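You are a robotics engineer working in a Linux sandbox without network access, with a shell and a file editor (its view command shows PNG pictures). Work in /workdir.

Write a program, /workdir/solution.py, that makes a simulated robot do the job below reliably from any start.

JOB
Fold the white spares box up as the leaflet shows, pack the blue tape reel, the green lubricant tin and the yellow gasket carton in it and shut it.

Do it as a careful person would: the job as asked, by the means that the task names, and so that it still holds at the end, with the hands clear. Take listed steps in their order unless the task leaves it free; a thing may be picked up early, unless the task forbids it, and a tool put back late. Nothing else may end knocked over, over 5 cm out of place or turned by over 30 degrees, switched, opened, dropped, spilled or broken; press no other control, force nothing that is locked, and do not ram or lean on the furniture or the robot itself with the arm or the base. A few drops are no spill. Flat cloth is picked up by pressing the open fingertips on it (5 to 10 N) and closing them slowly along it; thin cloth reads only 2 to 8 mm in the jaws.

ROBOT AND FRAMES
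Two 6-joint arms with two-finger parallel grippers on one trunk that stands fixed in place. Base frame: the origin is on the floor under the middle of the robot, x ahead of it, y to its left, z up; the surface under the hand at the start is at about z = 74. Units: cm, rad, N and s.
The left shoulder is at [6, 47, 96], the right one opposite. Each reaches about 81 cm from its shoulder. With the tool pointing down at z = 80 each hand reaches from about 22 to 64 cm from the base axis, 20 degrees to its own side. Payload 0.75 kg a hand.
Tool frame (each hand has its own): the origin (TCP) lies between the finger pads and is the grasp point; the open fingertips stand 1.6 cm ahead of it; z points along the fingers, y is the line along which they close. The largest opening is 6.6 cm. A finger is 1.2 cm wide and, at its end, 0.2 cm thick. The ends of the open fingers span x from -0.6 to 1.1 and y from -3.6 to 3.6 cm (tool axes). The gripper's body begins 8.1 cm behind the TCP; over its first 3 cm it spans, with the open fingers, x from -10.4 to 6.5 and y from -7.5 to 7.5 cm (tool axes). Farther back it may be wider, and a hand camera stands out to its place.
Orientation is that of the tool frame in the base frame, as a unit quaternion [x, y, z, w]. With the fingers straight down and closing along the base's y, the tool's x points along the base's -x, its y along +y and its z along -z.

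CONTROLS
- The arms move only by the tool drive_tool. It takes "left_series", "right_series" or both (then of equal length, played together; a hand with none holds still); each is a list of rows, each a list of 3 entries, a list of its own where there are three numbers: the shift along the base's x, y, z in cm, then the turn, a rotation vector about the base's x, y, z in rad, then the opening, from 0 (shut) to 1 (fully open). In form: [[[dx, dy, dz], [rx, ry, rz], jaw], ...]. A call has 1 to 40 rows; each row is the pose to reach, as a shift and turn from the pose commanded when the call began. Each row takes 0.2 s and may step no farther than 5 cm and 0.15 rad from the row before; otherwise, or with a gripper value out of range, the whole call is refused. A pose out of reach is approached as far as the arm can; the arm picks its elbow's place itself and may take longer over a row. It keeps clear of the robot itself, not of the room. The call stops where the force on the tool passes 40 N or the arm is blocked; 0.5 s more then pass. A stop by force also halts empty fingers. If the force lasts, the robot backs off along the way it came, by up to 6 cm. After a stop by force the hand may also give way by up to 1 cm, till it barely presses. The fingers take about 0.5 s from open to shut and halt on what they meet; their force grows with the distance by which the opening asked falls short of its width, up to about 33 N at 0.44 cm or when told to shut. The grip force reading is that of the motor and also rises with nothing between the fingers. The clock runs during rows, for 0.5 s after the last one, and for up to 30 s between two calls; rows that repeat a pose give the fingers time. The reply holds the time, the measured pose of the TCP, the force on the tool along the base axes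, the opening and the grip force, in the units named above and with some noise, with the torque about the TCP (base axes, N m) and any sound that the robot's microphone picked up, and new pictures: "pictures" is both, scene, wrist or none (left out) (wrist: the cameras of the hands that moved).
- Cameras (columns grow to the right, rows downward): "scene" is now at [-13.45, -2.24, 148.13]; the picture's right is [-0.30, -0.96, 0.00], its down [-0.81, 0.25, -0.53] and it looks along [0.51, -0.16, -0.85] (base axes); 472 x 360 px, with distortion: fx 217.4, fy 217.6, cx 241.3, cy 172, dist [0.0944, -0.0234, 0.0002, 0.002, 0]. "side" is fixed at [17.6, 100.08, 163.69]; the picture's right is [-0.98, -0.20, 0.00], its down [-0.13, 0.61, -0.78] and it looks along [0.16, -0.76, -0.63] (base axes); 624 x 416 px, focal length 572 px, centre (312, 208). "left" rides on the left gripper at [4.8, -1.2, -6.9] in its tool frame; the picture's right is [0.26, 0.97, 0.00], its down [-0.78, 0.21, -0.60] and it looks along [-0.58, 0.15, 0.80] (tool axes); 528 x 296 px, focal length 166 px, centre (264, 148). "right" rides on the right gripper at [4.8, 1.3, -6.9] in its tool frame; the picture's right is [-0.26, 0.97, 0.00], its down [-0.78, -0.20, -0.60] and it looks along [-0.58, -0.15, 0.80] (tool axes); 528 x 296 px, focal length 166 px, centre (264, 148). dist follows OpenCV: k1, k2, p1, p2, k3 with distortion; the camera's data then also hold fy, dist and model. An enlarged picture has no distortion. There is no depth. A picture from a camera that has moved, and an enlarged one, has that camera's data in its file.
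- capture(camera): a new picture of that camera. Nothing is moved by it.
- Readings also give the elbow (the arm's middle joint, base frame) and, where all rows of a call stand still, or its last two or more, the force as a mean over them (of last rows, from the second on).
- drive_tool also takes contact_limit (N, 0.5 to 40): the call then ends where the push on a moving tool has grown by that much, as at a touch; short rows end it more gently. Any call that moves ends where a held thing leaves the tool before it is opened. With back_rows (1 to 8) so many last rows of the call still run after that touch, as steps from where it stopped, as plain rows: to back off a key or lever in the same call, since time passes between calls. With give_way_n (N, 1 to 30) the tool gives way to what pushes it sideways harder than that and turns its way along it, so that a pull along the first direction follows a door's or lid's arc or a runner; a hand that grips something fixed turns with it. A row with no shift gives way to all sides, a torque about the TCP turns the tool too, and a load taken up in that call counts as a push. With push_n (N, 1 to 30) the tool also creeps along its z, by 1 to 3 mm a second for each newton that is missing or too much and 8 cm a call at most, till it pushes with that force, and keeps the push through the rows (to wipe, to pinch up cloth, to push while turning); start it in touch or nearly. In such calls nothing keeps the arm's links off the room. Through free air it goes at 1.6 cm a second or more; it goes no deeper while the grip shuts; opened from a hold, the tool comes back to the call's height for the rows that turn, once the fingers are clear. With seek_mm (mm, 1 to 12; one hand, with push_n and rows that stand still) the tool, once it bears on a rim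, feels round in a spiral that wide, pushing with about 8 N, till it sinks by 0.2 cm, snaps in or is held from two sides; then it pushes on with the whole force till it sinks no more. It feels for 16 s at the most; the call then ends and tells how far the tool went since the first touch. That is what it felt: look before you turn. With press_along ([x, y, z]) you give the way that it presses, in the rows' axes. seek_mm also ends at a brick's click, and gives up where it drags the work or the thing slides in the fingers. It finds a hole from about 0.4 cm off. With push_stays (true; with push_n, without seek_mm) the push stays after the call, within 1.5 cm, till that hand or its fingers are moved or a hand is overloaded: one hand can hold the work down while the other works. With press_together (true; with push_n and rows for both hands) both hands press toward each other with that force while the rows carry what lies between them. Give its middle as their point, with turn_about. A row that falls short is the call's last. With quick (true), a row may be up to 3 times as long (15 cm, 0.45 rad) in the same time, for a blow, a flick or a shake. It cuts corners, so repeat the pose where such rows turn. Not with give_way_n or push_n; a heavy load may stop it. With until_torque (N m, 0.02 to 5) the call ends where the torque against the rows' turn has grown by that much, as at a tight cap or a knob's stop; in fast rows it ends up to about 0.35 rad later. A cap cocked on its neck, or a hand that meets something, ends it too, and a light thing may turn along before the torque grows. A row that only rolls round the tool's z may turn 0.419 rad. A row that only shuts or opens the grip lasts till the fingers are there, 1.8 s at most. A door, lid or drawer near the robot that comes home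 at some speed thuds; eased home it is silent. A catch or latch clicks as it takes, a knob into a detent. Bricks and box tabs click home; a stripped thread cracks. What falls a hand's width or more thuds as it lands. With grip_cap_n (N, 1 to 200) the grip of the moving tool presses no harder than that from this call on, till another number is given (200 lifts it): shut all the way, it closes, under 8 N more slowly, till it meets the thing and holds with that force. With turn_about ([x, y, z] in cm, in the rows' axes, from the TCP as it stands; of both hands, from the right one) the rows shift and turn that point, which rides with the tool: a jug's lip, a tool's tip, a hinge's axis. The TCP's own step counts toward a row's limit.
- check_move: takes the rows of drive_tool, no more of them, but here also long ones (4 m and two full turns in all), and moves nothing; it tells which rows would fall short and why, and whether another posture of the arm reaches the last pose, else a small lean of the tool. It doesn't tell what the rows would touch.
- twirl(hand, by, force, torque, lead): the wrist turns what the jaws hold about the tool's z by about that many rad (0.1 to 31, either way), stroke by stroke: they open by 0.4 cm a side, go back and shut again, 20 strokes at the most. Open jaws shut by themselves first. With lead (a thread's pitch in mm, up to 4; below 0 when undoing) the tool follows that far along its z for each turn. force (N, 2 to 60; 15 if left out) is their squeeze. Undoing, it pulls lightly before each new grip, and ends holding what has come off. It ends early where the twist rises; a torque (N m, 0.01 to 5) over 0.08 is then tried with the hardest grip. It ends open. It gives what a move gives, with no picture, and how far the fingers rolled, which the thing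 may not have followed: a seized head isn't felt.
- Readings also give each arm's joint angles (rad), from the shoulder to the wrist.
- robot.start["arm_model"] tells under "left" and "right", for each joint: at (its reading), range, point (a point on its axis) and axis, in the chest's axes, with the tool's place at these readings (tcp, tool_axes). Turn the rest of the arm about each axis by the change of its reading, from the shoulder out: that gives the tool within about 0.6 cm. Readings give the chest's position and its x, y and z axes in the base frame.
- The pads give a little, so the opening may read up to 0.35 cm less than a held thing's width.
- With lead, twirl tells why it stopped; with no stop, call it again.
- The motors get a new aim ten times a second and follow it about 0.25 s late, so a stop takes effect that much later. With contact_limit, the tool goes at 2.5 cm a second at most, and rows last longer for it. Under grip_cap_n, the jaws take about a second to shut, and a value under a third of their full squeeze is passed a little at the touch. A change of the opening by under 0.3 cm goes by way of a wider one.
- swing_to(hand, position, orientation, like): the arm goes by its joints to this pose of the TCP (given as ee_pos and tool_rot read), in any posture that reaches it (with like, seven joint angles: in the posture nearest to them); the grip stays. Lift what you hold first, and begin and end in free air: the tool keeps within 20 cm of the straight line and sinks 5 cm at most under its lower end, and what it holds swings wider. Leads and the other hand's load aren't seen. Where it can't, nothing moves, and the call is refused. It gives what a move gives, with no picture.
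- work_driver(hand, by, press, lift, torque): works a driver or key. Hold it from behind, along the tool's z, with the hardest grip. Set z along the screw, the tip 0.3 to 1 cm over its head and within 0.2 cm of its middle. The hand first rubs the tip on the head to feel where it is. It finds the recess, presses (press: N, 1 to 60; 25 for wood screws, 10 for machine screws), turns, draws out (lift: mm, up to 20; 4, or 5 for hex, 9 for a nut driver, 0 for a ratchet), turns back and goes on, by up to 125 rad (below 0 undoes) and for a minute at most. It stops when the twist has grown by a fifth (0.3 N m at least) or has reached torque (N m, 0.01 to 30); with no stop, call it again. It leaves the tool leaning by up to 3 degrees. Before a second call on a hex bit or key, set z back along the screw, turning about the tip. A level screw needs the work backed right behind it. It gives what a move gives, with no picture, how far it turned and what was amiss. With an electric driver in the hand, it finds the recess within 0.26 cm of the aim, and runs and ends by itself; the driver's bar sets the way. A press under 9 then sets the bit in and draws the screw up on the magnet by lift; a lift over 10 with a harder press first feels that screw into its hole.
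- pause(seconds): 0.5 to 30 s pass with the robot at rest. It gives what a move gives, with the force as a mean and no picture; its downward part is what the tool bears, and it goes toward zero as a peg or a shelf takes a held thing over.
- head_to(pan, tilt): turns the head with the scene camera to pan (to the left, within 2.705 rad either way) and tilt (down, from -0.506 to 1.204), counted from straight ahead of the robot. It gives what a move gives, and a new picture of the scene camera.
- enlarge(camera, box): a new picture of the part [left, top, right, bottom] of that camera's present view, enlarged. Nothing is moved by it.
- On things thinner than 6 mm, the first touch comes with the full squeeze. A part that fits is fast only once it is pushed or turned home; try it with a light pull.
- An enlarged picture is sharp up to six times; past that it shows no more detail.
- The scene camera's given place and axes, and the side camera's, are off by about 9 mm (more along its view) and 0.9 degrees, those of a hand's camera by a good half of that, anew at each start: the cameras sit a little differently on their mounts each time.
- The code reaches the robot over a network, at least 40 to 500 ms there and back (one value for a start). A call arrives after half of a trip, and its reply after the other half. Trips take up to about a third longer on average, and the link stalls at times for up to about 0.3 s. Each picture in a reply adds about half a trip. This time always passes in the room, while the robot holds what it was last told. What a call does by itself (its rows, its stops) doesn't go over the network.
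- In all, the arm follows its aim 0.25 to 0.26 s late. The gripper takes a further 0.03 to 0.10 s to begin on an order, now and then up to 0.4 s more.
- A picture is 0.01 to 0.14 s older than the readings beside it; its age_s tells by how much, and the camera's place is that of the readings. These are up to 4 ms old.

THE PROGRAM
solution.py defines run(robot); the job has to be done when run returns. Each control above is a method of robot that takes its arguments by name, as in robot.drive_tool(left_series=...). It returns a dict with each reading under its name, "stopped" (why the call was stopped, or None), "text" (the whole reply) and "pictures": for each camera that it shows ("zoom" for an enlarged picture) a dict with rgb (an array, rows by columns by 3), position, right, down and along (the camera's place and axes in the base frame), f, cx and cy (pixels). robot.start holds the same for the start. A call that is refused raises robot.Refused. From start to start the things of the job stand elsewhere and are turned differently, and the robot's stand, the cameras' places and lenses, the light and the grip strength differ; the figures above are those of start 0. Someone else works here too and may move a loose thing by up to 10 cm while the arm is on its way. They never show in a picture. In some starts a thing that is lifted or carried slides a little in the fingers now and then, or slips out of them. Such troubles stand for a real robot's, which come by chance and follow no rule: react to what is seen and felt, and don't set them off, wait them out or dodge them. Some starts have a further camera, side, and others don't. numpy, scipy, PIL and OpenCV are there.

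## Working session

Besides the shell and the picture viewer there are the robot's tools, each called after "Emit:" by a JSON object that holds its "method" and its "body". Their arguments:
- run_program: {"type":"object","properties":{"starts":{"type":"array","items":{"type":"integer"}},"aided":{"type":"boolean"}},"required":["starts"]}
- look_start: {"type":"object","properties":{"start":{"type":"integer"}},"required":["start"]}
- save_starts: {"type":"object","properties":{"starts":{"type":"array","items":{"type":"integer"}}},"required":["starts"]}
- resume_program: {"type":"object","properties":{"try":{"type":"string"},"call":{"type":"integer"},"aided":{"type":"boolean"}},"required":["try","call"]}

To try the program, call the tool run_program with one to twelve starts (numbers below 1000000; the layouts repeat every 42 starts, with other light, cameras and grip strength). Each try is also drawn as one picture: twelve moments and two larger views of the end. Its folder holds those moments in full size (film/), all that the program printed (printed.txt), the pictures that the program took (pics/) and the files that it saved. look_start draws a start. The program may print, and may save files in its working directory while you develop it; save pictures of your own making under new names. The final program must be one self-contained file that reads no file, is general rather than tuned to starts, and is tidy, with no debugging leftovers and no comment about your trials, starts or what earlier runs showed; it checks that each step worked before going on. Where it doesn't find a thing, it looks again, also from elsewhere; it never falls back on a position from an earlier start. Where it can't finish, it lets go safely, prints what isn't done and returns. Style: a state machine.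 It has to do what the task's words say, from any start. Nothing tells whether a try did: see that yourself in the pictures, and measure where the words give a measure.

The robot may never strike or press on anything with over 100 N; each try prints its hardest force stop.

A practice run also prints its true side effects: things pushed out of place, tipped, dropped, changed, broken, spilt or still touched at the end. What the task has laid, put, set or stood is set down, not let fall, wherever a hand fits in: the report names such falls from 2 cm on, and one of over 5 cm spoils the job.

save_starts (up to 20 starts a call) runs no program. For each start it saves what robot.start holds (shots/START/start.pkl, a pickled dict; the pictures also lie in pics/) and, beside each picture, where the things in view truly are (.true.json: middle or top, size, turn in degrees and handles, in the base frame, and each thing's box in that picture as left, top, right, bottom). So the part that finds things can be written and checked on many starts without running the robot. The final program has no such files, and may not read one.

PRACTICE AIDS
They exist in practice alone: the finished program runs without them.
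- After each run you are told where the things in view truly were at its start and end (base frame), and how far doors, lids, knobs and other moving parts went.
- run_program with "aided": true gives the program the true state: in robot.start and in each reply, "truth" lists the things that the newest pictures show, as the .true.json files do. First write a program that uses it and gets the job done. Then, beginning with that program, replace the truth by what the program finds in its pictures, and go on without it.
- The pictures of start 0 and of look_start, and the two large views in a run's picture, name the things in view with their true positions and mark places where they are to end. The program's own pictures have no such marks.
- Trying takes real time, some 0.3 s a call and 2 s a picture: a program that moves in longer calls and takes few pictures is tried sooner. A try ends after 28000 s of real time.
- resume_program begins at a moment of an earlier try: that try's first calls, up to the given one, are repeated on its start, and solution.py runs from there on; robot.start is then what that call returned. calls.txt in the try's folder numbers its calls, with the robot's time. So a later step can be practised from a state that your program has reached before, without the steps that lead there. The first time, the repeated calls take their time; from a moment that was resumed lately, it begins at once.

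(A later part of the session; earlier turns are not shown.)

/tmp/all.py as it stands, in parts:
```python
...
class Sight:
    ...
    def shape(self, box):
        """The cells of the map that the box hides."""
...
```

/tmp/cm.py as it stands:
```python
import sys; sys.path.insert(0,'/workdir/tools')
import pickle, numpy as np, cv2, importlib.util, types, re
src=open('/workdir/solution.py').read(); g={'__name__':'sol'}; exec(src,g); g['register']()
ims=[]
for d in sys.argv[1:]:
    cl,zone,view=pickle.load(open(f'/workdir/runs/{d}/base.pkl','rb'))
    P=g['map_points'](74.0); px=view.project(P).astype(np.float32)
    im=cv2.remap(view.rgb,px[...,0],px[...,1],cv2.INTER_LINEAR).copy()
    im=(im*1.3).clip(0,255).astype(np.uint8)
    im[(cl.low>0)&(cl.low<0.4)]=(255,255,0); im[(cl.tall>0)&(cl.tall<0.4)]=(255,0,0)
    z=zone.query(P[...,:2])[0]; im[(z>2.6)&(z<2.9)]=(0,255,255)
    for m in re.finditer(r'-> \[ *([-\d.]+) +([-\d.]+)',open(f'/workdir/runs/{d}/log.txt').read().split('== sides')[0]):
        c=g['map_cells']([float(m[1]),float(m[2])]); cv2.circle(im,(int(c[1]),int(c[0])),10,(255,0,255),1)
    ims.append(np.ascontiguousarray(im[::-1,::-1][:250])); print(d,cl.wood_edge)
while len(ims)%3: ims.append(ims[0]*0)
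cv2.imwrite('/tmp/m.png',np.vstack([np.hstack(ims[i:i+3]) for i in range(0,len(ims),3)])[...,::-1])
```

```bash
cd /workdir; for s in 9 2 6 20; do echo "#### $s"; grep -E "^==|  see |pair fold the ear|carry the box" runs/091_start$s/log.txt | sed -E 's/\s+/ /g; s/real [0-9]+ //; s/spot \[.*//; s/hold \[.*//' | awk '/== ears/{p=1} p' | grep -v '^==' | cut -c1-170; done
```

```text
#### 9
 carry the box left 0.2 [-9.07 2.5 2.19] [-0.04 0. -1. ] (array([ 37., 5., -90., 0.]), 0, 0.5)
 see 264 ([36.4, 5.9, 74.1], -89.0, 0) 
 pair fold the earFL left [4.1 3.2 0.9 3.3] [88. 1. -0.25] 
 see 287 ([36.1, 5.5, 74.2], -88.0, 0) sideL 86 earBL -34 earFL 84
 pair fold the earFR right [2.5 1.7 0.5 2.5] [88. -1. -0.25] 
 see 314 ([35.7, 5.8, 74.1], -89.0, 0) sideR 84 sideL 80 earFR 83
 pair fold the earBR right [2.2 1.7 0.5 3.7] [82. 1. 0.25] 
 see 342 ([35.4, 6.3, 74.1], -89.0, 0) sideR 81 earBR 85
 pair fold the earBL left [3.2 1.9 1.2 3.4] [82. -1. 0.25] 
 see 367 ([35.2, 5.9, 74.1], -89.0, 0) sideL 77 earBL 85
 carry the box right 4.7 [ 9.59 -2. 2.14] [-0.2 0.3 -0.93] (array([ 34.42, 8.01, -22.34, 0. ]), 0, 0.5)
 see 376 ([33.9, 9.1, 74.1], -22.0, 0) 
 carry the box left 0.9 [9.59 2.5 2.14] [-0.2 -0.3 -0.93] (array([34., 9., -0., 0.]), 0, 0.5)
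 see 388 ([33.4, 9.8, 74.2], 1.0, 0) 
 see 406 ([33.6, 10.4, 74.2], 0.0, 0) sideR 77 inner 4
 see 423 ([33.6, 12.4, 74.2], -1.0, 0) inner 10
 see 447 ([33.2, 12.8, 74.2], -1.0, 0) front 23 top 25 inner 12
 carry the box left 0.4 [9.61 2.5 2.14] [-0.21 -0.3 -0.93] (array([35., 2., 3., 0.]), 0, 0.5)
 see 456 ([34.4, 2.8, 74.2], 4.0, 0) 
 see 575 ([35.0, 4.1, 74.1], 3.0, 0) sideR 88 sideL 88 earFR 89 earFL 89 front 52 top 32 inner 72
#### 2
 carry the box left 0.1 [-9.09 2.5 2.19] [-0.03 0. -1. ] (array([ 35., 5., -90., 0.]), 0, 0.5)
 see 319 ([35.6, 4.8, 74.1], -90.0, 0) 
 pair fold the earFL left [4.9 4.1 0.6 2.8] [82. 1. -0.25] 
 see 347 ([35.5, 4.2, 74.1], -90.0, 0) sideL 92 earFL 85
 pair fold the earFR right [3.7 2.7 1. 3.1] [88. -1. -0.25] 
 see 371 ([35.3, 4.7, 74.1], -90.0, 0) sideR 90 sideL 90 earFR 84
 pair fold the earBR right [2.7 1.7 1. 3.9] [82. 1. 0.25] 
 see 395 ([34.9, 4.8, 74.2], -90.0, 0) sideR 84 earBR 86
 pair fold the earBL left [2.7 1. 0.8 2.1] [88. -1. 0.25] 
 see 425 ([34.6, 4.4, 74.1], -90.0, 0) sideR 80 sideL 88 earBL 84
 carry the box right 5.1 [9.54 0. 2.15] [-0.18 0.3 -0.94] (array([ 33.97, 7.88, -22.47, 0. ]), 0, 0.5)
 see 434 ([34.7, 7.6, 74.2], -22.0, 0) 
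 carry the box left 0.5 [9.49 2.5 2.16] [-0.16 -0.3 -0.94] (array([34., 9., 0., 0.]), 0, 0.5)
 see 448 ([34.7, 8.7, 74.1], 0.0, 0) 
 see 466 ([34.6, 9.8, 74.2], -2.0, 0) inner 0
 see 483 ([35.0, 10.6, 74.2], -4.0, 0) inner 6
 carry the box left 0.1 [9.47 2.5 2.17] [-0.16 0. -0.99] (array([32., 9., -0., 0.]), 0, 0.5)
 see 494 ([32.7, 8.8, 74.1], 0.0, 0) 
 see 530 ([31.9, 9.8, 74.1], 7.0, 0) earFL 75 top 4 inner 8
 carry the box left 0.1 [9.46 2.5 2.17] [-0.15 0. -0.99] (array([34., 9., 0., 0.]), 0, 0.5)
 see 541 ([34.8, 8.8, 74.2], 0.0, 0) 
 see 568 ([34.6, 9.2, 74.2], 2.0, 0) sideL 84 earFL 81 front 21 top 27 inner 9
 carry the box left 0.3 [9.45 2.5 2.17] [-0.14 -0.3 -0.95] (array([35., 4., 3., 0.]), 0, 0.5)
 see 582 ([35.9, 3.7, 74.1], 3.0, 0) 
 see 698 ([36.0, 5.2, 74.2], 4.0, 0) sideR 89 sideL 89 earFR 89 earFL 89 front 52 top 42 inner 68
#### 6
 carry the box left 0.1 [-9.08 2.5 2.19] [-0.04 0. -1. ] (array([ 37., 5., -90., 0.]), 0, 0.5)
 see 457 ([37.5, 4.8, 74.2], -90.0, 0) 
 pair fold the earFL left [4.2 3.3 0.9 3.3] [88. 1. -0.25] 
 see 482 ([37.3, 4.4, 74.1], -89.0, 0) sideL 87 earFL 85
 pair fold the earFR right [3.5 2.7 0.5 2.5] [88. -1. -0.25] 
 see 510 ([36.9, 4.9, 74.1], -90.0, 0) sideR 82 earFR 92
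 pair fold the earBR right [2.2 1.7 0.5 3.9] [82. 1. 0.25] 
 see 538 ([36.7, 5.3, 74.1], -90.0, 0) sideR 79 sideL 82 earBR 84
 pair fold the earBL left [3.2 1.9 1.2 3.4] [82. -1. 0.25] 
 see 566 ([36.4, 4.8, 74.1], -90.0, 0) sideL 80 earBL 84
 carry the box right 4.4 [9.65 0. 2.13] [-0.23 0.3 -0.93] (array([ 34.54, 4.94, -22.44, 0. ]), 0, 0.5)
 see 580 ([35.1, 5.2, 74.1], -23.0, 0) 
 carry the box right 2.2 [ 9.64 -2. 2.13] [-0.2 0.52 -0.83] (array([34., 5., 0., 0.]), 0, 0.5)
 see 594 ([34.4, 5.3, 74.2], -1.0, 0) 
 see 612 ([34.1, 4.5, 74.2], -1.0, 0) sideR 82 earFR 79 inner -0
 see 630 ([33.7, 5.2, 74.2], 0.0, 0) inner 7
 see 657 ([33.5, 5.4, 74.2], 0.0, 0) front 23 top 25 inner 9
 see 706 ([33.5, 9.9, 74.1], -1.0, 0) earFR 92 earFL 92 front 54 top 35 inner 10
 carry the box left 0.3 [9.43 2.5 2.17] [-0.13 -0.3 -0.95] (array([35., 2., 3., 0.]), 0, 0.5)
 see 715 ([35.4, 1.9, 74.2], 3.0, 0) 
 see 778 ([35.3, 4.4, 74.1], 2.0, 0) sideR 90 sideL 90 earFL 90 front 89 top 79 inner 100
#### 20
 carry the box left 0.1 [-9.05 2.5 2.19] [-0.05 0. -1. ] (array([ 37., 5., -90., 0.]), 0, 0.5)
 see 266 ([37.8, 4.5, 74.1], -91.0, 0) 
 pair fold the earFL left [5.2 4.4 0.6 2.8] [82. 1. -0.25] 
 see 292 ([37.6, 4.2, 74.1], -90.0, 0) sideL 91 earBL -37 earFL 84
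 pair fold the earFR right [3.6 2.5 0.9 3.1] [88. -1. -0.25] 
 see 320 ([37.4, 4.5, 74.1], -90.0, 0) sideR 92 sideL 91 earFR 82
 pair fold the earBR right [2.7 1.7 0.9 3.6] [82. 1. 0.25] 
 see 345 ([37.2, 4.9, 74.1], -90.0, 0) sideR 92 earBR 84
 pair fold the earBL left [3.4 1. 2.1 2.5] [88. -1. 0.25] 
 see 372 ([36.9, 4.5, 74.1], -90.0, 0) sideL 86 earBL 84
 carry the box right 1.2 [9.13 0. 2.19] [ 0.01 0.3 -0.96] (array([34., 2., 0., 0.]), 0, 0.5)
 see 384 ([34.7, 1.8, 74.1], 0.0, 0) 
 see 403 ([34.7, 2.5, 74.2], 0.0, 0) sideR 91 inner 6
 see 419 ([34.7, 3.5, 74.2], 0.0, 0) inner 12
 see 446 ([34.4, 3.9, 74.2], 1.0, 0) sideR 88 front 20 top 23 inner 14
 see 507 ([34.5, 6.1, 74.1], 1.0, 0) sideL 90 earFR 90 earFL 90 front 89 top 79 inner 100
```

```bash
cd /workdir; sed -n 345,420p src/steps.py; cat src/work.py
```

```text
            self.trace(arm, part)
        self.rig.take(self.robot.pause(seconds=4))
        self.peek()  #dev
        self.rig.anchor(arm)
        self.trace(arm, poses[-2:7:-1] + [grasp(self.box.angles[side], angle / 2, *choice[1:])], step=1.5)
        self.rig.grip(arm, 2.0)
        self.leave(arm)
        self.leave(other)

    def stroke(self, out, stops, holds, offsets, what, outcomes, keys, sways=(0, 8, -8, 16, -16), last=None, against=3, **angles):
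        """Leads one hand through stops in the plane across a crease, while the other one holds the card."""
        def pose(stop, offset, side, sway):
            finger, place, slant, width, _ = stop
            return finger_at(place + offset * np.cross(UP, out), straddle(out, -slant, side, sway), finger * side, width)

        options = [(0.1 * abs(offset) + (sway / 15) ** 2, arm, [pose(stops[i], offset, side, sway) for i in (0, 1, *keys, -1)], (offset, side, sway))
                   for offset, arm, side, sway in product(offsets, (self.left, self.right), (1, -1), sways)]
        arm, poses, choice, hold = yield from self.pair(options, stops[keys[-1]][3], holds, self.box.outline(**angles), what, -1)
        other, side = self.other(arm), choice[1]
        self.outcomes = outcomes
        self.park(arm)
        self.hold(other, *hold, -against * out)
        was = self.tip(other, hold[2])
        self.approach(arm, poses[1], stops[1][3], poses[0])
        self.rig.grip(arm, stops[1][3], grip_cap_n=200)
        for stop in stops[2:last]:
            self.box.origin[:2] += (self.box.R @ (self.tip(other, hold[2]) - was))[:2]
            self.rig.anchor(arm)
            arm.pushing = stop[0] * side
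            if self.trace(arm, [pose(stop, *choice)], stop[3], stop[4]):
                raise Failed(f'it took too much force to {what}')
            print(np.array(stop[1][1:]).round(1), self.tip(arm, -side)[1:].round(1), self.tip(arm, side)[1:].round(1), (self.box.R.T @ arm.force).round(), end=''); self.peek((0, -6, 3), 12)  #dev
        return arm, lambda stop: pose(stop, *choice)

    def crease_front(self):
        """Scoops the front wall up against a finger of the holding hand and bends its inner panel over."""
        def holds(arm, card):
            options = []
            for u, tilt, side, sway in product((0, 1.2, -1.2), (30, 36, 42), (1, -1), (0, 10, -10, 20, -20)):
                pose = finger_at(np.array([u, -5.25, CARD + 0.1]), straddle(-V, tilt, side, sway), -side, 2.8)
                options.append((0.1 * abs(tilt - 36) + (sway / 15) ** 2 + self.hand_cost([pose], card), [back_off(raised(pose, 3), 4), pose], 2.8, -side))
            return sorted(options, key=lambda o: o[0])

        edge = folded(self.box.angles, 'inner', 0, -14.92, 0)
        low = edge * [1, 1, 0] + max(0.45, edge[2] - 1.2) * UP
        stops = [(1, place, 45, OPENING, 0 * V) for place in (low - V + 6 * UP, low - V, low + 0.9 * V)]
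        stops += [(1, on_front(wall, top, 20, radius), 45, width, pressing(wall + top + 20, force))
                  for wall, top, radius, width, force in ((5, 5, 2.7, OPENING, 1), (20, 10, 1.8, OPENING, 2), (42, 12, 1.0, 4.8, 3), (45, 30, 1.1, 4.8, 6),
                                                          (45, 50, 1.3, 4.8, 6), (45, 68, 1.6, 4.8, 5))]
        stops += [(1, on_front(30, 25, 15, 2.7), 45, OPENING, 0 * V)]
        arm, _ = yield from self.stroke(-V, stops, holds, (4, -4, 5.5, -5.5), 'crease the front wall', [CREASED], (5, 8))
        self.leave(arm)
        self.leave(self.other(arm))

    def roll(self):
        """Pushes the front wall up, rolls its inner panel over the ears and pinches the two together."""
        def on_wall(angle, radius):
            return folded({'front': angle}, 'front', 0, -5.91 - radius, 0)

        wall = self.box.angles['front']
        low = on_wall(wall, 3.4) * [1, 1, 0] + max(0.4, on_wall(wall, 3.4)[2] - 0.5) * UP
        entry = low - 3 * V
        stops = [(1, place, 45, OPENING, 0 * V) for place in (entry + 6 * UP - 3 * V, entry, low)]
        stops += [(1, on_wall(angle, 3.3), 45, OPENING, pressing(angle, 2)) for angle in (max(wall, 35), 60, 84)]
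        stops += [(1, on_wall(45, 3.0), 45, OPENING, 0 * V), (1, np.array([0, -17.5, 3.0]), 45, OPENING, 0 * V)]
        top, inner = self.box.angles['top'], self.box.angles['inner']
        first = on_front(46, top, inner, 2.6)
        stops += [(-1, first - 2 * V, 50, 4.2, 0 * V), (-1, first, 50, 4.2, V)]
        stops += [(-1, on_front(*angles, 2.6), 50, 4.2, pressing(sum(angles), 3)) for angles in ((58, 38, 20), (70, 48, 28))]
        for angles, radius, height, down in (((80, 60, 35), 2.6, 2.6, 3), ((84, 85, 35), 2.8, 2.2, 4), ((87, 95, 48), 3.2, 1.8, 5)):
            place = on_front(*angles, radius)
            span = place - on_wall(angles[0], height)
            stops.append((-1, place, max(10, np.degrees(np.arctan2(span[2], span[1]))), np.linalg.norm(span), np.array([0, 0.5, -down])))
        stops += [(-1, np.array([0, v, w]), slant, width, -down * UP) for v, w, slant, width, down in
                  ((-3.4, 1.45, 0, 2.65, 3), (-3.5, 1.2, -18, 3.5, 3), (-5.1, 1.6, -18, 1.9, 6))]
        places = [(0.6 * v + 0.3 * abs(u + 3), np.array([u, v, CARD])) for u in (-3, -1.5, 0) for v in (1, 2.2, 3.4)]


# ---------------------------------------------------------------- working at the box
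TOO_DEAR = 25.0      # what a move may cost in awkward postures and tight gaps


def straddle(out, tilt, side, sway=0, swing=0):
    """Tool axes with the finger on this side of the tool toward `out`, and higher than the other by the tilt.

    The hand sways about the line of the tips and swings about the upright (degrees)."""
    t, s, w = np.radians([tilt, sway, swing])
    y = out * np.cos(t) + UP * np.sin(t)
    z = turn(y * s) @ (out * np.sin(t) - UP * np.cos(t))
    return turn(UP * w) @ np.c_[np.cross(side * y, z), side * y, z]


def finger_at(point, R, finger, width=OPENING):
    """The pose in which the fingertip on this side is at the point."""
    return point - finger * width / 2 * R[:, 1], R


def back_off(pose, by):
    return pose[0] - by * pose[1][:, 2], pose[1]


def raised(pose, by):
    return pose[0] + by * UP, pose[1]


def lifted(posture, by):
    """The posture with the hand about so many cm higher, by the shoulder alone."""
    return posture - by * np.array([0, 0.02, 0, 0, 0, 0])


class Bench:
    """The robot together with what it knows of the box. Places are in the box frame unless named otherwise."""

    def __init__(self, robot):
        self.robot = robot
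        self.rig = Rig(robot)
        self.left, self.right = (self.rig.arms[h] for h in HANDS)
        self.box = self.cal = self.clutter = self.scene = None
        self.things, self.views, self.attempts, self.too_dear = things(), {}, Counter(), TOO_DEAR
        self.outcomes, self.fixed, self.stale = [], {}, False      # what the last step may have done to the creases; those that are fast

    def rest(self, arm):
        """The posture in which an arm is out of the way and its camera looks at the work place from the side."""
        side = 1 if arm is self.left else -1
        return arm.posture(np.array([32, 2 + 36 * side, 105.0]), axes(lean(39, [0.1, -side]), [-0.1, side, 0]))

    def park(self, *arms):
        for arm in arms or (self.left, self.right):
            if np.abs(arm.goal - self.rest(arm)).max() > 0.15:
                self.travel(arm, self.rest(arm), OPENING)

    def capture(self, arm):
        return self.robot.capture(camera=arm.hand)['pictures'][arm.hand]

    def enlarge(self, points, margin=10, camera='scene'):
        px, size = self.views[camera].project(points), np.array(self.views[camera].rgb.shape[1::-1])
        low = np.clip(px.min(0) - margin, 0, size - 30)
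        high = np.clip(px.max(0) + margin, low + 30, size)
        return self.robot.enlarge(camera=camera, box=[int(v) for v in (*low, *high)])['pictures']['zoom']

    def sights(self, points, margin, arms):
        """Close views of these points from the head and from the hands at rest."""
        views = [self.cal.scene_view(self.enlarge(points, margin))]
        for arm in arms:
            if arm.hand not in self.views:
                self.views[arm.hand] = arm.view(self.capture(arm))
            views.append(arm.view(self.enlarge(points, margin, arm.hand), slack=(1.0, 0.03)))
        return [Sight(view, self.clutter) for view in views]

    def look(self):
        """Finds the box's place and creases anew; where it is not as expected, it looks again, more widely."""
        self.park()
        for wide in (False, False, True):
            points = np.vstack([self.box.copy().bend(outcome).outline() for outcome in [{}] + self.outcomes])
            loose = [h for h in HINGES if abs(self.box.angles[h]) > 5 and h not in self.fixed]
            outcomes = self.outcomes + [{h: self.box.angles[h] for h in loose}] * wide
            sights = self.sights(points, 70 if wide else 8, (self.left, self.right) if outcomes else ())
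            box, share = track(self.box, sights, outcomes, loose, wide)
            print('   track', wide, round(share, 2))  #dev
            moved = np.linalg.norm(box.origin - self.box.origin) > 5
            if share > (0.45 if wide else 0.55) and (wide or not moved):
                self.box, self.scene, self.outcomes, self.stale = box, sights[0].view, [], False
                return
            if moved and share > 0.4:
                self.box = box
        raise Failed('the box is not to be made out')

    def calibrate(self):
        rig = self.rig
        self.park()
        self.views = {'scene': View(rig.take(self.robot.head_to(pan=0.25, tilt=0.95))['pictures']['scene'])}
        self.box, score = find_blank(self.views['scene'])
        outline = np.c_[SAMPLES[:, 1:3], np.zeros(len(SAMPLES))]
        self.cal = cal = Calibration(rig, self.box, self.enlarge(self.box.world(outline)))
        cal.refine([0])
        for arm in rig.arms.values():
            mounts = []
            for q in cal.postures(arm, 5):
                rig.follow(arm, [q], step=3.5, hold=1, pictures='wrist')
                cal.add(arm, rig.reply['pictures'][arm.hand])
                if len(mounts) < 2:
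                    pic = self.robot.enlarge(camera=arm.hand, box=[164, 60, 364, 172])['pictures']['zoom']
                    mount, share = camera_on_fingers(arm, pic)
                    if share > 0.85:
                        mounts.append(mount)
                        cal.fingers[arm.hand] = np.mean(mounts, 0)
                cal.refine([len(cal.shots) - 1])
            self.park(arm)
        report = cal.refine()
        print(report)  #dev

    # -- poses in the box frame
    def pose(self, tip, R=None):
        return self.box.world(tip), None if R is None else self.box.R @ R

    def tip(self, arm, finger=0):
        return self.box.local(arm.finger(finger))

    def other(self, arm):
        return self.right if arm is self.left else self.left

    def gap(self, points, but=None):
        """How far points of the base frame are from the clutter and from the things that lie outside the box."""
        if self.clutter is None:
            return np.full(len(points), np.inf)
        others = [thing for thing in self.things if thing is not but and thing.place is not None and not thing.inside]
        return np.min([thing.gap(points) for thing in others + [self.clutter]], 0)

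    def card_cost(self, *boxes):
        """What it costs to have the box lie like this, near the clutter or the robot's stand."""
        points = np.vstack([box.outline() for box in boxes])
        stand = np.maximum(points[:, 0] - STAND_EDGE + 2.0, TABLE + 3.0 - points[:, 2])
        return np.exp((1.2 - min(self.gap(points).min(), stand.min())) / 0.6)

    def hand_cost(self, poses, card, shape=HAND):
        """What it costs to have the hand in these poses, near the table, the stand, the clutter or the card's points."""
        poses = [self.pose(*pose) for pose in poses]
        around = self.gap(np.vstack([tip + shape @ R.T for tip, R in poses])).min()
        return np.exp((1.0 - min(around + 0.3, *(min(clearance(*pose), block_gap(card, pose)) for pose in poses))) / 0.35)

    def arm_cost(self, arm, poses):
        """How badly the arm would do with these poses, and its postures in them."""
        path = [arm.posture(*self.pose(*poses[0]))]
        for pose in poses[1:]:
            path.append(None if path[-1] is None else arm.solve(*self.pose(*pose), path[-1]))
        if path[-1] is None:
            return np.inf, None
        q = np.array(path)
        margins = np.abs(arm.limits - q[..., None]).min(2) / [0.05, 0.06, 0.1, 0.2, 0.1, 0.3]
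        costs = (3 * np.exp(-margins).sum(1) + np.exp((0.65 - q[:, 2]) / 0.15) + np.exp((0.3 - np.abs(q[:, 4])) / 0.1)
                 + (q[:, 3] / 2) ** 2)
        return costs.max() + 0.5 * np.abs(np.diff(q[:, 3])).sum(), q

    def rank(self, options, card, count=1, shape=HAND):
        """The cheapest of the options (cost, arm, poses, choice), each as (cost, arm, poses, choice, postures)."""
        options = sorted(((cost + self.hand_cost(poses, card, shape), *rest, poses, choice) for cost, *rest, poses, choice in options),
                         key=lambda o: o[0])
        best = []
        for cost, arm, poses, choice in options:
            if cost > (best[-1][0] if len(best) == count else self.too_dear):
                break
            more, path = self.arm_cost(arm, poses)
            if cost + more < self.too_dear:
                best = sorted(best + [(cost + more, arm, poses, choice, path)], key=lambda o: o[0])[:count]
        return best

    def arm_gap(self, arm, q, width, other_q, other_width):
        """How far two arms in these postures stay apart."""
        a, b = arm.forward(q), self.other(arm).forward(other_q)
        forearms = [np.linspace(m[2][2], m[2][4], 9) for m in (a, b)]
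        return min(hand_gap(a[:2], width, b[:2], other_width), block_gap(forearms[0], b[:2]) - 4, block_gap(forearms[1], a[:2]) - 4,
                   np.linalg.norm(forearms[0][:, None] - forearms[1], axis=2).min() - 8)

    def room(self, arm, q, width, card):
        """How far the arm in this posture stays from everything."""
        other, pose = self.other(arm), arm.forward(q)[:2]
        return min(clearance(*pose), block_gap(card, pose, np.vstack([BLOCKS, finger_blocks(width)])), pose[0][2] - TABLE - 2.5,
                   self.gap(pose[0] + HAND @ pose[1].T).min(), self.arm_gap(arm, q, width, other.q, other.width))

    def travel(self, arm, q, width=None):
        """Goes by the joints to a posture in free air, by way of higher ones if need be."""
        width = arm.jaw * OPENING if width is None else width
        card = self.box.outline() if self.box else np.zeros((1, 3))
        wide = max(width, arm.width)

        ways = [[q]] + [[lifted(arm.goal, by), lifted(q, by), q] for by in (5, 10, 18)]
        ways += [[lifted(arm.goal, by), self.rest(arm), lifted(q, by), q] for by in (0, 10)]
        needed = min(1.5, self.room(arm, q, wide, card) - 0.3, self.room(arm, arm.goal, wide, card) - 0.3)
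        best = (-np.inf, None)
        for way in ways:
            stops = [arm.goal] + way
            room = min(self.room(arm, p, wide, card) for a, b in zip(stops, stops[1:])
                       for p in np.linspace(a, b, int(np.abs(b - a).max() / 0.1) + 2))
            best = max(best, (room, way), key=lambda b: b[0])
            if room >= needed:
                break
        if best[0] < 0.8: print('   travel via', len(best[1]), round(best[0], 1), round(needed, 1))  #dev
        stopped = self.rig.follow(arm, best[1], step=3.5, width=width, push=np.zeros(3), hold=1)
        self.rig.anchor(arm)
        if stopped:
            raise Failed(f'the {arm.hand} hand met something on its way')

    def go(self, arm, *poses, **options):
        return self.rig.move(arm, *[self.pose(*pose) for pose in poses], **options)

    def trace(self, arm, poses, widths=None, pushes=None, **options):
        """Goes through poses that lie close together, each with its opening and push."""
        path = [arm.goal]
        for pose in poses:
            path.append(self.rig.line(arm, [self.pose(*pose)], path[-1])[-1])
        return self.rig.follow(arm, path[1:], width=widths, push=None if pushes is None else pushes @ self.box.R.T, **options)

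    def together(self, *moves):
        """Takes each (arm, pose, push) a short way at the same time."""
        return self.rig.play({arm: self.rig.rows(arm, self.rig.line(arm, [self.pose(*pose)]), arm.jaw * OPENING, self.box.R @ push, 0.5)
                              for arm, pose, push in moves})

    def bear(self, arm, force, finger=0, **options):
        return self.rig.bear(arm, self.box.R @ np.array(force, float), finger, **options)

    def leave(self, arm, by=6.0):
        """Draws the hand back along its fingers and up; where the wrist allows no more, the shoulder lifts it."""
        self.rig.anchor(arm)
        path, back = [arm.goal], -arm.R[:, 2]
        with suppress(Failed):
            for place in np.linspace(0.5 * (UP + back), by * (0.6 * UP + 0.7 * back), 5):
                path += self.rig.line(arm, [(arm.tip + place, None)], path[-1])
        short = (arm.tip + by * (0.6 * UP + 0.7 * back) - arm.forward(path[-1])[0])[2]
        self.rig.follow(arm, path[1:] + [lifted(path[-1], short)], step=2, push=np.zeros(3))
```

```bash
cd /workdir; for s in 7 13; do echo "#### $s"; grep -vE "^\s+r \[|^\s+l \[|track" runs/091_start$s/log.txt | sed -E 's/\s+/ /g' | cut -c1-190 | grep -vE "^ ?(r|l) " | head -70; done; python3 /tmp/cm.py 091_start7 091_start13
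```

```text
#### 7
== survey call 0 t 0 real 0 spot None
([1.0, 0.99, 0.89, 1.0, 0.98, 0.99, 1.0, 1.0, 0.96, 0.99, 1.0], array([1., 1., 2., 1., 0., 2., 0., 0., 1., 1., 1.]))
box [-0.1 -0.12 0. ] [30.1 13.68 73.99] -121.9 True
 thing blue tape reel [ 42.09 -11.68 73.99] [0.12, 0.36, 0.4, 0.48] err [0.19 0.14] 0 local [15.18 23.59 0. ]
 thing green lubricant tin [25.44 -5.92 73.99] [0.1] err [0.23 0.1 ] 0 local [19.1 6.41 0. ]
 thing yellow gasket carton [50.79 -8.38 73.99] [0.13, 0.36] err [0.28 0.04] -2 local [ 7.78 29.22 0. ]
== clear call 27 t 97 real 79 spot [ 30.1 13.7 -121.9 0. ]
 move green lubricant tin right 2.7 [25.44 -5.92 73.99] -> [ 27.5 -17.5 73.99] spin -0.19 [-0.21 0.01 -0.98]
 thing green lubricant tin [24.92 -5.94 73.99] [0.08] err [-0.28 0.08] 0 local [19.39 5.98 0. ]
 thing green lubricant tin [ 27.53 -17.73 73.99] [0.08] err [-0.27 0.09] 0 local [28.02 14.43 0. ]
 see 49 ([30.2, 13.8, 74.1], -122.0, 0) 
 VISION err [ 0. -0. 0. 0.] {} 0s
== clear call 49 t 136 real 109 spot [ 30.1 13.7 -122. 0. ]
 move blue tape reel right 2.0 [ 42.09 -11.68 73.99] -> [ 56. -19. 73.99] spin -0.26 [ 0.11 0.18 -0.98]
 thing blue tape reel [ 41.52 -11.96 73.99] [0.13] err [-0.38 -0.14] 0 local [15.71 23.26 -0. ]
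 thing blue tape reel [ 55.94 -18.95 73.99] [0.13] err [-0.36 -0.23] 0 local [14.01 39.19 -0. ]
 see 72 ([30.2, 13.8, 74.1], -122.0, 0) 
 VISION err [ 0. -0. 0. 0.] {} 0s
== clear call 72 t 173 real 137 spot [ 30.1 13.7 -122. 0. ]
 move yellow gasket carton right 9.3 [50.79 -8.38 73.99] -> [ 65. -19. 73.99] spin -0.27 [ 0.25 0.32 -0.91]
Could not clear the work place: the yellow gasket carton is not where it was
 see 78 ([30.2, 13.8, 74.1], -122.0, 0) 
 VISION err [ 0. -0. 0. 0.] {} 0s
== clear call 78 t 185 real 146 spot [ 30.1 13.7 -122. 0. ]
 move yellow gasket carton right 9.3 [50.83 -8.42 73.99] -> [ 65. -19. 73.99] spin -0.27 [ 0.24 0.33 -0.91]
Could not clear the work place: the yellow gasket carton is not where it was
 see 85 ([30.2, 13.8, 74.1], -122.0, 0) 
 VISION err [ 0. -0. 0. 0.] {} 0s
== clear call 85 t 198 real 158 spot [ 30.1 13.7 -122. 0. ]
 move yellow gasket carton right 9.3 [50.75 -8.45 73.99] -> [ 65. -19. 73.99] spin -0.27 [ 0.27 0.31 -0.91]
Could not clear the work place: the yellow gasket carton is not where it was
 see 92 ([30.2, 13.8, 74.1], -122.0, 0) 
 VISION err [ 0. -0. 0. 0.] {} 0s
== clear call 92 t 212 real 170 spot [ 30.1 13.7 -122. 0. ]
 move yellow gasket carton right 9.4 [50.6 -8.45 73.99] -> [ 65. -19. 73.99] spin -0.27 [ 0.26 0.31 -0.91]
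Could not clear the work place: the yellow gasket carton is not where it was
 see 99 ([30.2, 13.8, 74.1], -122.0, 0) 
 VISION err [ 0. -0. 0. 0.] {} 0s
== clear call 99 t 226 real 182 spot [ 30.1 13.7 -122. 0. ]
 move yellow gasket carton right 9.3 [50.78 -8.44 73.99] -> [ 65. -19. 73.99] spin -0.27 [ 0.24 0.33 -0.91]
Could not clear the work place: the yellow gasket carton is not where it was
 see 106 ([30.2, 13.8, 74.1], -122.0, 0) 
 VISION err [ 0. -0. 0. 0.] {} 0s
== clear call 106 t 239 real 194 spot [ 30.1 13.7 -122. 0. ]
 move yellow gasket carton right 9.3 [50.8 -8.44 73.99] -> [ 65. -19. 73.99] spin -0.27 [ 0.27 0.31 -0.91]
Could not clear the work place: the yellow gasket carton is not where it was
 see 113 ([30.2, 13.8, 74.1], -122.0, 0) 
 VISION err [ 0. -0. 0. 0.] {} 0s
== clear call 113 t 253 real 205 spot [ 30.1 13.7 -122. 0. ]
 move yellow gasket carton right 9.3 [50.74 -8.45 73.99] -> [ 65. -19. 73.99] spin -0.27 [ 0.25 0.32 -0.91]
Could not clear the work place: the yellow gasket carton is not where it was
 see 120 ([30.2, 13.8, 74.1], -122.0, 0) 
 VISION err [ 0. -0. 0. 0.] {} 0s
== clear call 120 t 266 real 216 spot [ 30.1 13.7 -122. 0. ]
 move yellow gasket carton right 9.3 [50.74 -8.45 73.99] -> [ 65. -19. 73.99] spin -0.27 [ 0.25 0.32 -0.91]
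Could not clear the work place: the yellow gasket carton is not where it was
 see 127 ([30.2, 13.8, 74.1], -122.0, 0) 
 VISION err [ 0. -0. 0. 0.] {} 0s
== clear call 127 t 279 real 227 spot [ 30.1 13.7 -122. 0. ]
 move yellow gasket carton right 9.2 [50.86 -8.46 73.99] -> [ 65. -19. 73.99] spin -0.27 [ 0.26 0.31 -0.91]
Could not clear the work place: the yellow gasket carton is not where it was
 see 134 ([30.2, 13.8, 74.1], -122.0, 0) 
 VISION err [ 0. -0. 0. 0.] {} 0s
== clear call 134 t 293 real 237 spot [ 30.1 13.7 -122. 0. ]
 move yellow gasket carton right 9.3 [50.78 -8.45 73.99] -> [ 65. -19. 73.99] spin -0.27 [ 0.24 0.33 -0.91]
Could not clear the work place: the yellow gasket carton is not where it was
 see 141 ([30.2, 13.8, 74.1], -122.0, 0) 
 VISION err [ 0. -0. 0. 0.] {} 0s
== clear call 141 t 306 real 253 spot [ 30.1 13.7 -122. 0. ]
 move yellow gasket carton right 9.3 [50.76 -8.41 73.99] -> [ 65. -19. 73.99] spin -0.27 [ 0.23 0.33 -0.91]
#### 13
== survey call 0 t 0 real 0 spot None
([1.0, 0.97, 0.99, 0.99, 0.99, 0.99, 0.99, 0.99, 0.99, 1.0, 0.99], array([0., 5., 1., 4., 1., 1., 0., 1., 1., 1., 1.]))
box [-0.78 0.2 0. ] [31.32 16.8 74.07] -110.7 True
 thing blue tape reel [23.99 -3.23 74.07] [0.2, 0.52, 0.35, 0.51] err [ 0.36 -0.03] 0 local [21.33 0.22 0. ]
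 thing green lubricant tin [41.53 -5.62 74.07] [0.15] err [0.4 0.18] 0 local [17.37 17.47 0. ]
 thing yellow gasket carton [51.39 -2.73 74.07] [0.09, 0.3, 0.41] err [0.27 0.27] 3 local [11.18 25.68 0. ]
== clear call 24 t 91 real 75 spot [ 31.3 16.8 -110.7 0. ]
 move blue tape reel right 3.7 [23.99 -3.23 74.07] -> [ 54.5 -17.5 74.07] spin -1.33 [-0.2 0.04 -0.98]
 thing blue tape reel [23.81 -3.36 74.07] [0.15] err [ 0.19 -0.17] 0 local [21.52 0.1 0. ]
 thing blue tape reel [ 54.6 -17.54 74.07] [0.12] err [ 0.08 -0.14] 0 local [23.89 33.91 0. ]
 see 46 ([32.1, 16.6, 74.1], -111.0, 0) 
 VISION err [ 0. -0. 0.3 0. ] {} 0s
== clear call 46 t 130 real 109 spot [ 31.3 16.8 -110.7 0. ]
 move green lubricant tin right 2.6 [41.53 -5.62 74.07] -> [ 51.5 -40. 74.07] spin -0.01 [ 0.14 0.16 -0.98]
 thing green lubricant tin [41.16 -5.81 74.07] [0.1] err [ 0.04 -0.01] 0 local [17.64 17.19 -0. ]
Could not clear the work place: the green lubricant tin was not gripped
 see 56 ([32.1, 16.6, 74.1], -111.0, 0) 
 VISION err [ 0. -0. 0.3 0. ] {} 0s
== clear call 56 t 154 real 126 spot [ 31.3 16.8 -110.7 0. ]
 move green lubricant tin right 2.6 [41.16 -5.81 74.07] -> [ 51.5 -40. 74.07] spin -0.01 [ 0.14 0.16 -0.98]
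Could not clear the work place: the green lubricant tin is not where it was
 see 62 ([32.1, 16.6, 74.1], -111.0, 0) 
 VISION err [ 0. -0. 0.3 0. ] {} 0s
== clear call 62 t 169 real 136 spot [ 31.3 16.8 -110.7 0. ]
 move green lubricant tin right 2.7 [33.62 -6.26 74.07] -> [ 27.5 -17.5 74.07] spin -0.03 [-0.2 0.04 -0.98]
 thing green lubricant tin [32.96 -6.48 74.07] [0.02] err [-0.17 0.02] 0 local [21.16 9.75 -0. ]
 thing green lubricant tin [ 27.77 -17.59 74.07] [0.03] err [-0.05 -0.1 ] 0 local [33.4 8.83 -0. ]
 see 85 ([32.1, 16.6, 74.1], -111.0, 0) 
 VISION err [ 0. -0. 0.3 0. ] {} 0s
== clear call 85 t 210 real 169 spot [ 31.3 16.8 -110.7 0. ]
 move yellow gasket carton right 6.1 [51.39 -2.73 74.07] -> [ 51.5 -40. 74.07] spin -1.32 [ 0.36 0.18 -0.91]
 thing yellow gasket carton [51.57 -2.93 74.07] [0.28, 0.37, 0.43] err [0.44 0.07] 2 local [11.26 25.9 -0. ]
 thing yellow gasket carton None [0.37]
 see 107 ([32.1, 16.6, 74.1], -111.0, 0) 
 VISION err [ 0. -0. 0.3 0. ] {} 0s
== clear call 107 t 253 real 204 spot [ 31.3 16.8 -110.7 0. ]
Could not clear the work place: the yellow gasket carton is not to be seen
== clear call 119 t 295 real 233 spot [ 31.3 16.8 -110.7 0. ]
Could not clear the work place: the yellow gasket carton is not to be seen
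== clear call 132 t 345 real 272 spot [ 31.3 16.8 -110.7 0. ]
Could not clear the work place: the yellow gasket carton is not to be seen
== clear call 145 t 395 real 303 spot [ 31.3 16.8 -110.7 0. ]
Could not clear the work place: the yellow gasket carton is not to be seen
== clear call 158 t 445 real 332 spot [ 31.3 16.8 -110.7 0. ]
Could not clear the work place: the yellow gasket carton is not to be seen
== clear call 171 t 495 real 362 spot [ 31.3 16.8 -110.7 0. ]
Could not clear the work place: the yellow gasket carton is not to be seen
== clear call 184 t 545 real 394 spot [ 31.3 16.8 -110.7 0. ]
Could not clear the work place: the yellow gasket carton is not to be seen
== clear call 197 t 595 real 428 spot [ 31.3 16.8 -110.7 0. ]
Could not clear the work place: the yellow gasket carton is not to be seen
== clear call 210 t 644 real 462 spot [ 31.3 16.8 -110.7 0. ]
Could not clear the work place: the yellow gasket carton is not to be seen
Not done: clear the work place; fold the sides up; fold the ears in; crease the front wall; roll the front wall home; fold the back wall up; fold the wings in; fold the tuck flap in; pack th
091_start7 -16.25
091_start13 -15.75
```

```bash
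cd /workdir; cat src/find.py | sed -n 60,171p
```

```text
        self.round, self.radius = rounding > 1, np.mean(size[:2]) / 2 + (rounding < 1)
        self.place, self.yaw, self.inside = None, 0.0, False

    def solid(self, place, yaw):
        """Points round its lower and upper rim."""
        a = np.linspace(0, 2 * np.pi, 32, endpoint=False) + 0.1
        out = np.c_[np.cos(a), np.sin(a)]
        rim = np.sign(out) * (self.size[:2] / 2 - self.rounding) + self.rounding * out
        return np.vstack([np.c_[rim, np.full(len(a), h)] for h in (0, self.size[2])]) @ turn(UP * yaw).T + place

    def gap(self, points):
        """How far each point is from it."""
        p = (points - self.place) @ turn(UP * self.yaw)
        beside = np.linalg.norm(np.maximum(np.abs(p[..., :2]) - self.size[:2] / 2 + self.rounding, 0), axis=-1) - self.rounding
        return np.maximum(beside, p[..., 2] - self.size[2])

    def guesses(self, view, mask, near, within):
        """The places and turns at which its top best covers the pixels of its colour."""
        points = map_points(TABLE + 0.8 * self.size[2])
        px = view.project(points)
        top = morph((view.sample(mask, px) > 0) & view.inside(px), cv2.MORPH_CLOSE, 1.0).astype(np.float32)
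        cells = MAP_STEP * np.dstack([*np.mgrid[-22:23, -22:23], np.full((45, 45), -99)])
        probe, scores = copy(self), []
        yaws = [0.0] if self.round else np.radians(np.arange(0, 180, 15))
        for probe.place, probe.yaw in product([np.zeros(3)], yaws):
            gap = probe.gap(cells)
            kernel = (gap < 0) - 1.0 * ((gap > 0.7) & (gap < 1.7))
            scores.append(cv2.filter2D(top, -1, kernel / np.sum(gap < 0)))
        score = np.max(scores, 0) * (np.linalg.norm(points[..., :2] - near[:2], axis=2) < within)
        for _ in range(4):
            cell = np.unravel_index(np.argmax(score), score.shape)
            if score[cell] < 0.3:
                return
            yield points[cell] * [1, 1, 0], yaws[np.argmax([s[cell] for s in scores])]
            score[np.linalg.norm(points - points[cell], axis=2) < 3] = 0

    def match(self, view, mask, place, yaw):
        """Moves its outline onto that of the coloured patch there: (misfit in cm, place, turn)."""
        window = np.zeros(mask.shape, np.uint8)
        grown = place + (self.solid(place, yaw) - place) * [1.3, 1.3, 1]
        cv2.fillConvexPoly(window, cv2.convexHull(np.round(view.project(grown)).astype(np.int32)), 1)
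        patch = np.argwhere(mask & window)[:, ::-1]
        if len(patch) < 20:
            return np.inf, place, yaw
        a = np.linspace(0, 2 * np.pi, 36, endpoint=False)
        ways = np.array([np.cos(a), np.sin(a)])
        scale = np.linalg.norm(place - view.eye) / view.f[0]

        def reach(x):
            return scale * (view.project(self.solid(np.r_[x[:2], place[2]], x[2])) @ ways).max(0)

        seen, x = scale * ((patch @ ways).max(0) + 0.5), np.r_[place[:2], yaw]
        for _ in range(10):
            miss = seen - reach(x)
            J = np.array([reach(x + 0.02 * e) - reach(x - 0.02 * e) for e in np.eye(3)]).T / 0.04
            weight = 1 / (1 + (miss / 0.15) ** 2)
            x += np.linalg.solve(J.T @ (J * weight[:, None]) + 0.3 * np.eye(3), J.T @ (weight * miss))
        return np.mean(np.minimum(np.abs(miss), 0.8)), np.r_[x[:2], place[2]], x[2]

    def find(self, view, box, near, within):
        """Looks for it within so many cm of a place; tells whether it was found."""
        mask = cv2.morphologyEx(self.colour(*view.hues()).astype(np.uint8), cv2.MORPH_OPEN, np.ones((2, 2), np.uint8), anchor=(0, 0))
        found = [self.match(view, mask, place + (box.origin[2] + CARD * box.holds(place)) * UP, yaw)
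                 for place, yaw in self.guesses(view, mask, near, within)]
        misfit, place, yaw = min(found, key=lambda f: f[0], default=(np.inf, None, 0))
        self.misfits = [round(float(f[0]), 2) for f in found]  #dev
        if misfit < 0.3:
            self.place, self.yaw, self.inside = place, yaw, box.holds(place)
        return misfit < 0.3


def things():
    return [Thing('blue tape reel', (5.0, 5.0, 1.6), 2.5, lambda red, yellow: yellow < -0.2, (-5.0, -0.9)),
            Thing('green lubricant tin', (4.4, 4.4, 1.7), 2.2, lambda red, yellow: (red < -0.15) & (yellow > 0.05), (-1.0, 2.8)),
            Thing('yellow gasket carton', (6.2, 4.2, 1.8), 0.05, lambda red, yellow: (yellow > 0.52) & (red < 0.3), (4.4, -1.2))]


class Clutter:
    """What else stands on the table. Small things count as low; large ones, such as the leaflet, as rising steeply from their rim."""
    LOW = 3.4

    def __init__(self, view, box, things):
        points = map_points(TABLE)
        px = view.project(points)
        light, red, yellow = (view.sample(image, px) for image in (view.light, *view.hues()))
        hidden = STAND_EDGE + (STAND_EDGE - view.eye[0]) * (STAND_TOP - TABLE) / (view.eye[2] - STAND_TOP)
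        self.seen = view.inside(px) & (points[..., 0] > hidden)
        own = np.zeros(light.shape, np.uint8)
        for solid in [box.world(np.c_[p[3], np.zeros(len(p[3]))]) for p in PANELS.values()] + [t.solid(t.place, t.yaw) for t in things]:
            cv2.fillConvexPoly(own, cv2.convexHull(np.round(map_cells(view.on_table(solid))[:, ::-1]).astype(np.int32)), 1)
        known = self.seen & ~morph(own, cv2.MORPH_DILATE, 2.2)
        wood = (red > 0.09) & (yellow > 0.03) & (yellow < 0.5)
        near = known & (points[..., 0] < 58)
        grey_bench = (wood & near).sum(0) < 0.3 * near.sum(0)
        self.wood_edge = MAP_Y[0] + MAP_STEP * np.argmax(np.cumsum(np.where(grey_bench, 1, -1) * near.any(0)))
        light, red, yellow = (image - np.where(grey_bench, *(np.median(image[near & side]) if np.any(near & side) else 0 for side in (grey_bench, wood)))
                              for image in (light, red, yellow))
        rough = cv2.morphologyEx(light, cv2.MORPH_GRADIENT, disc(0.75))
        free = np.where(grey_bench, (np.hypot(red, yellow) < 0.075) & (light < 0.35) & (rough < 0.13), wood & (rough < 0.24)) & (light > -0.8)
        seam = morph(np.tile(grey_bench, (len(light), 1)), cv2.MORPH_GRADIENT, 3)
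        taken = morph(known & ~seam & ~morph(free | ~known, cv2.MORPH_OPEN, 2.25), cv2.MORPH_OPEN, 1.75)
        large = morph(taken, cv2.MORPH_OPEN, 9)
        self.tall = distances(large) - np.minimum(distances(~large), 6)
        first = int(map_cells([hidden, 0])[0]) + 1
        taken[:first] = taken[first:first + int(6 / MAP_STEP)].any(0)
        self.low = distances(taken)

    def gap(self, points):
        """How far each point is from the clutter."""
        i, j = np.moveaxis(np.clip(np.round(map_cells(points)), 0, np.array(self.low.shape) - 1).astype(int), -1, 0)
        above = points[..., 2] - TABLE - self.LOW
        return np.minimum(np.maximum(self.low[i, j], above), self.tall[i, j] + 0.25 * np.maximum(above, 0))
```

```bash
cd /workdir; ls runs/091_start7/pics | sed -n 1,60p | tr '\n' ' '; echo; ls runs/091_start13/pics | grep -v json| tr '\n' ' '; cat tools/mont.py
```

```text
000_left.json 000_left.png 000_right.json 000_right.png 000_scene.json 000_scene.png 000_side.json 000_side.png 005_scene.json 005_scene.png 006_zoom.json 006_zoom.png 007_left.json 007_left.png 009_zoom.json 009_zoom.png 010_left.json 010_left.png 012_zoom.json 012_zoom.png 013_left.json 013_left.png 014_zoom.json 014_zoom.png 015_left.json 015_left.png 017_zoom.json 017_zoom.png 018_left.json 018_left.png 019_zoom.json 019_zoom.png 022_right.json 022_right.png 023_zoom.json 023_zoom.png 024_right.json 024_right.png 026_zoom.json 026_zoom.png 027_right.json 027_right.png 029_zoom.json 029_zoom.png 030_right.json 030_right.png 031_zoom.json 031_zoom.png 033_right.json 033_right.png 034_zoom.json 034_zoom.png 037_zoom.json 037_zoom.png 040_right.json 040_right.png 062_right.json 062_right.png 064_zoom.json 064_zoom.png 
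000_left.png 000_right.png 000_scene.png 000_side.png 005_scene.png 006_zoom.png 007_left.png 009_zoom.png 010_left.png 012_zoom.png 013_left.png 014_left.png 016_left.png 020_right.png 021_zoom.png 022_right.png 024_zoom.png 025_right.png 027_zoom.png 028_right.png 030_zoom.png 031_right.png 033_zoom.png 036_zoom.png 039_right.png 060_right.png 063_zoom.png 065_right.png 075_zoom.png 078_right.png 083_zoom.png 084_zoom.png 087_right.png 107_right.png 110_zoom.png 112_right.png 132_right.png 135_zoom.png 136_zoom.png 138_right.png 142_left.png 145_right.png 149_left.png 150_zoom.png 154_right.png 157_left.png 161_right.png 165_left.png 166_zoom.png 169_right.png 173_left.png 176_right.png 180_left.png 181_zoom.png 184_right.png 188_left.png 191_right.png 195_left.png 196_zoom.png 199_right.png 203_left.png 206_right.png 210_left.png 211_zoom.png 214_right.png 218_left.png 221_right.png 224_left.png 225_zoom.png 229_right.png 232_left.png 236_right.png 239_left.png 240_zoom.png 243_right.png 247_left.png 250_right.png 253_left.png 254_zoom.png 258_right.png 261_left.png 264_right.png 268_left.png import sys
from PIL import Image
out=sys.argv[1]; n=int(sys.argv[2]); sc=float(sys.argv[3]); fs=sys.argv[4:]
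ims=[Image.open(f).convert('RGB') for f in fs]
ims=[m.resize((int(m.size[0]*sc),int(m.size[1]*sc)),Image.LANCZOS) for m in ims]
W=max(m.size[0] for m in ims);H=max(m.size[1] for m in ims)
o=Image.new('RGB',(W*n,H*((len(ims)+n-1)//n)))
for i,m in enumerate(ims): o.paste(m,((i%n)*W,(i//n)*H))
o.save(out)
```

```bash
cd /workdir; python3 - <<'E'
import cv2,numpy as np
fs=['runs/091_start7/pics/037_zoom.png','runs/091_start7/pics/062_right.png','runs/091_start7/pics/064_zoom.png','runs/091_start13/pics/112_right.png','runs/091_start13/pics/132_right.png','runs/091_start13/pics/135_zoom.png']
o=np.zeros((2*400,3*540,3),np.uint8)
for i,f in enumerate(fs):
    m=cv2.imread(f); s=min(540/m.shape[1],400/m.shape[0]); m=cv2.resize(m,None,fx=s,fy=s,interpolation=cv2.INTER_AREA)
    o[i//3*400:i//3*400+m.shape[0],i%3*540:i%3*540+m.shape[1]]=m
cv2.imwrite('/tmp/a.png',o)
E
sed -n 1,60p src/vision.py; ls runs/091_start7 runs/091_start7/film; grep -n "right.png\|capture" runs/091_start7/calls.txt | head -20
```

```text
# ---------------------------------------------------------------- the card model
# Box frame: origin on the table under the middle of the base, u to the right, v toward the lid, w up.
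CARD = 0.28


def mirror(points):
    return [(-u, v) for u, v in points][::-1]


def both(points):
    return points + mirror(points)


_SIDE = [(9.15, -5.57), (13.52, -5.57), (13.52, 5.57), (9.15, 5.57)]
_EAR_B = [(9.42, 5.57), (13.37, 5.57), (13.37, 8.55), (12.32, 10.56), (9.42, 10.56)]
_EAR_F = [(9.42, -5.57), (9.42, -11.09), (12.32, -11.09), (13.37, -9.1), (13.37, -5.57)]
_WING = [(8.7, 10.8), (9.3, 10.9), (10.0, 11.3), (11.0, 12.45), (12.25, 14.6), (12.25, 18.92), (8.7, 20.27)]
# name: (parent, a point of the crease, its axis, outline)
PANELS = {
    'base': (None, (0, 0), (1, 0), both([(9.15, -5.91), (9.15, 5.91)])),
    'sideR': ('base', (9.15, 0), (0, -1), _SIDE),
    'sideL': ('base', (-9.15, 0), (0, 1), mirror(_SIDE)),
    'earBR': ('sideR', (11, 5.57), (1, 0), _EAR_B),
    'earBL': ('sideL', (-11, 5.57), (1, 0), mirror(_EAR_B)),
    'earFR': ('sideR', (11, -5.57), (-1, 0), _EAR_F),
    'earFL': ('sideL', (-11, -5.57), (-1, 0), mirror(_EAR_F)),
    'front': ('base', (0, -5.91), (-1, 0), both([(9.3, -10.22), (9.3, -5.91)])),
    'top': ('front', (0, -10.22), (-1, 0), both([(8.9, -10.88), (8.9, -10.22)])),
    'inner': ('top', (0, -10.88), (-1, 0), both([(8.7, -14.92), (8.9, -10.88)])),
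    'back': ('base', (0, 5.91), (1, 0), both([(9.15, 5.91), (9.15, 10.22)])),
    'lid': ('back', (0, 10.22), (1, 0), both([(8.8, 10.22), (8.8, 21.0)])),
    'wingR': ('lid', (8.7, 15), (0, -1), _WING),
    'wingL': ('lid', (-8.7, 15), (0, 1), mirror(_WING)),
    'flap': ('lid', (0, 21.0), (1, 0), both([(8.2, 21.0), (7.1, 24.45)])),
}
NAMES = list(PANELS)
HINGES = NAMES[1:]


def lineage(name):
    return [] if name == 'base' else lineage(PANELS[name][0]) + [name]


def panel_frames(angles):
    """For each panel the turn and shift that carry its flat points to the folded box; 'tilt' tips it over its back crease."""
    R, pivot = turn([-np.radians(angles.get('tilt', 0.0)), 0, 0]), np.array([*PANELS['back'][1], CARD / 2])
    frames = {'base': (R, pivot - R @ pivot)}
    for name in HINGES:
        parent, point, axis, _ = PANELS[name]
        R0, t0 = frames[parent]
        pivot = np.array([*point, CARD / 2])
        R = turn(np.array([*axis, 0.0]) * np.radians(angles.get(name, 0.0)))
        frames[name] = (R0 @ R, t0 + R0 @ (pivot - R @ pivot))
    return frames


def folded(angles, name, u, v, w=CARD / 2):
    R, t = panel_frames(angles)[name]
    return R @ np.array([u, v, w]) + t

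runs/091_start7:
base.pkl
calls.txt
ck0000.pkl
ck0027.pkl
ck0049.pkl
ck0072.pkl
ck0078.pkl
ck0085.pkl
ck0092.pkl
ck0099.pkl
ck0106.pkl
ck0113.pkl
ck0120.pkl
ck0127.pkl
ck0134.pkl
ck0141.pkl
ck0148.pkl
film
film.png
log.txt
look0048.pkl
look0071.pkl
look0077.pkl
look0084.pkl
look0091.pkl
look0098.pkl
look0105.pkl
look0112.pkl
look0119.pkl
look0126.pkl
look0133.pkl
look0140.pkl
look0147.pkl
pics
printed.txt
solution.py

runs/091_start7/film:
00_0s.png
01_14s.png
02_46s.png
03_71s.png
04_97s.png
05_118s.png
06_142s.png
07_173s.png
08_212s.png
09_239s.png
10_285s.png
11_334s.png
29:29 106.1 s capture
47:47 131.2 s capture
51:51 142.1 s capture
70:70 168.5 s capture
74:74 177.8 s capture
81:81 191.0 s capture
88:88 204.5 s capture
95:95 217.9 s capture
102:102 231.7 s capture
109:109 245.6 s capture
116:116 258.7 s capture
123:123 272.0 s capture
130:130 285.2 s capture
137:137 298.4 s capture
144:144 311.8 s capture
151:151 325.7 s capture
```

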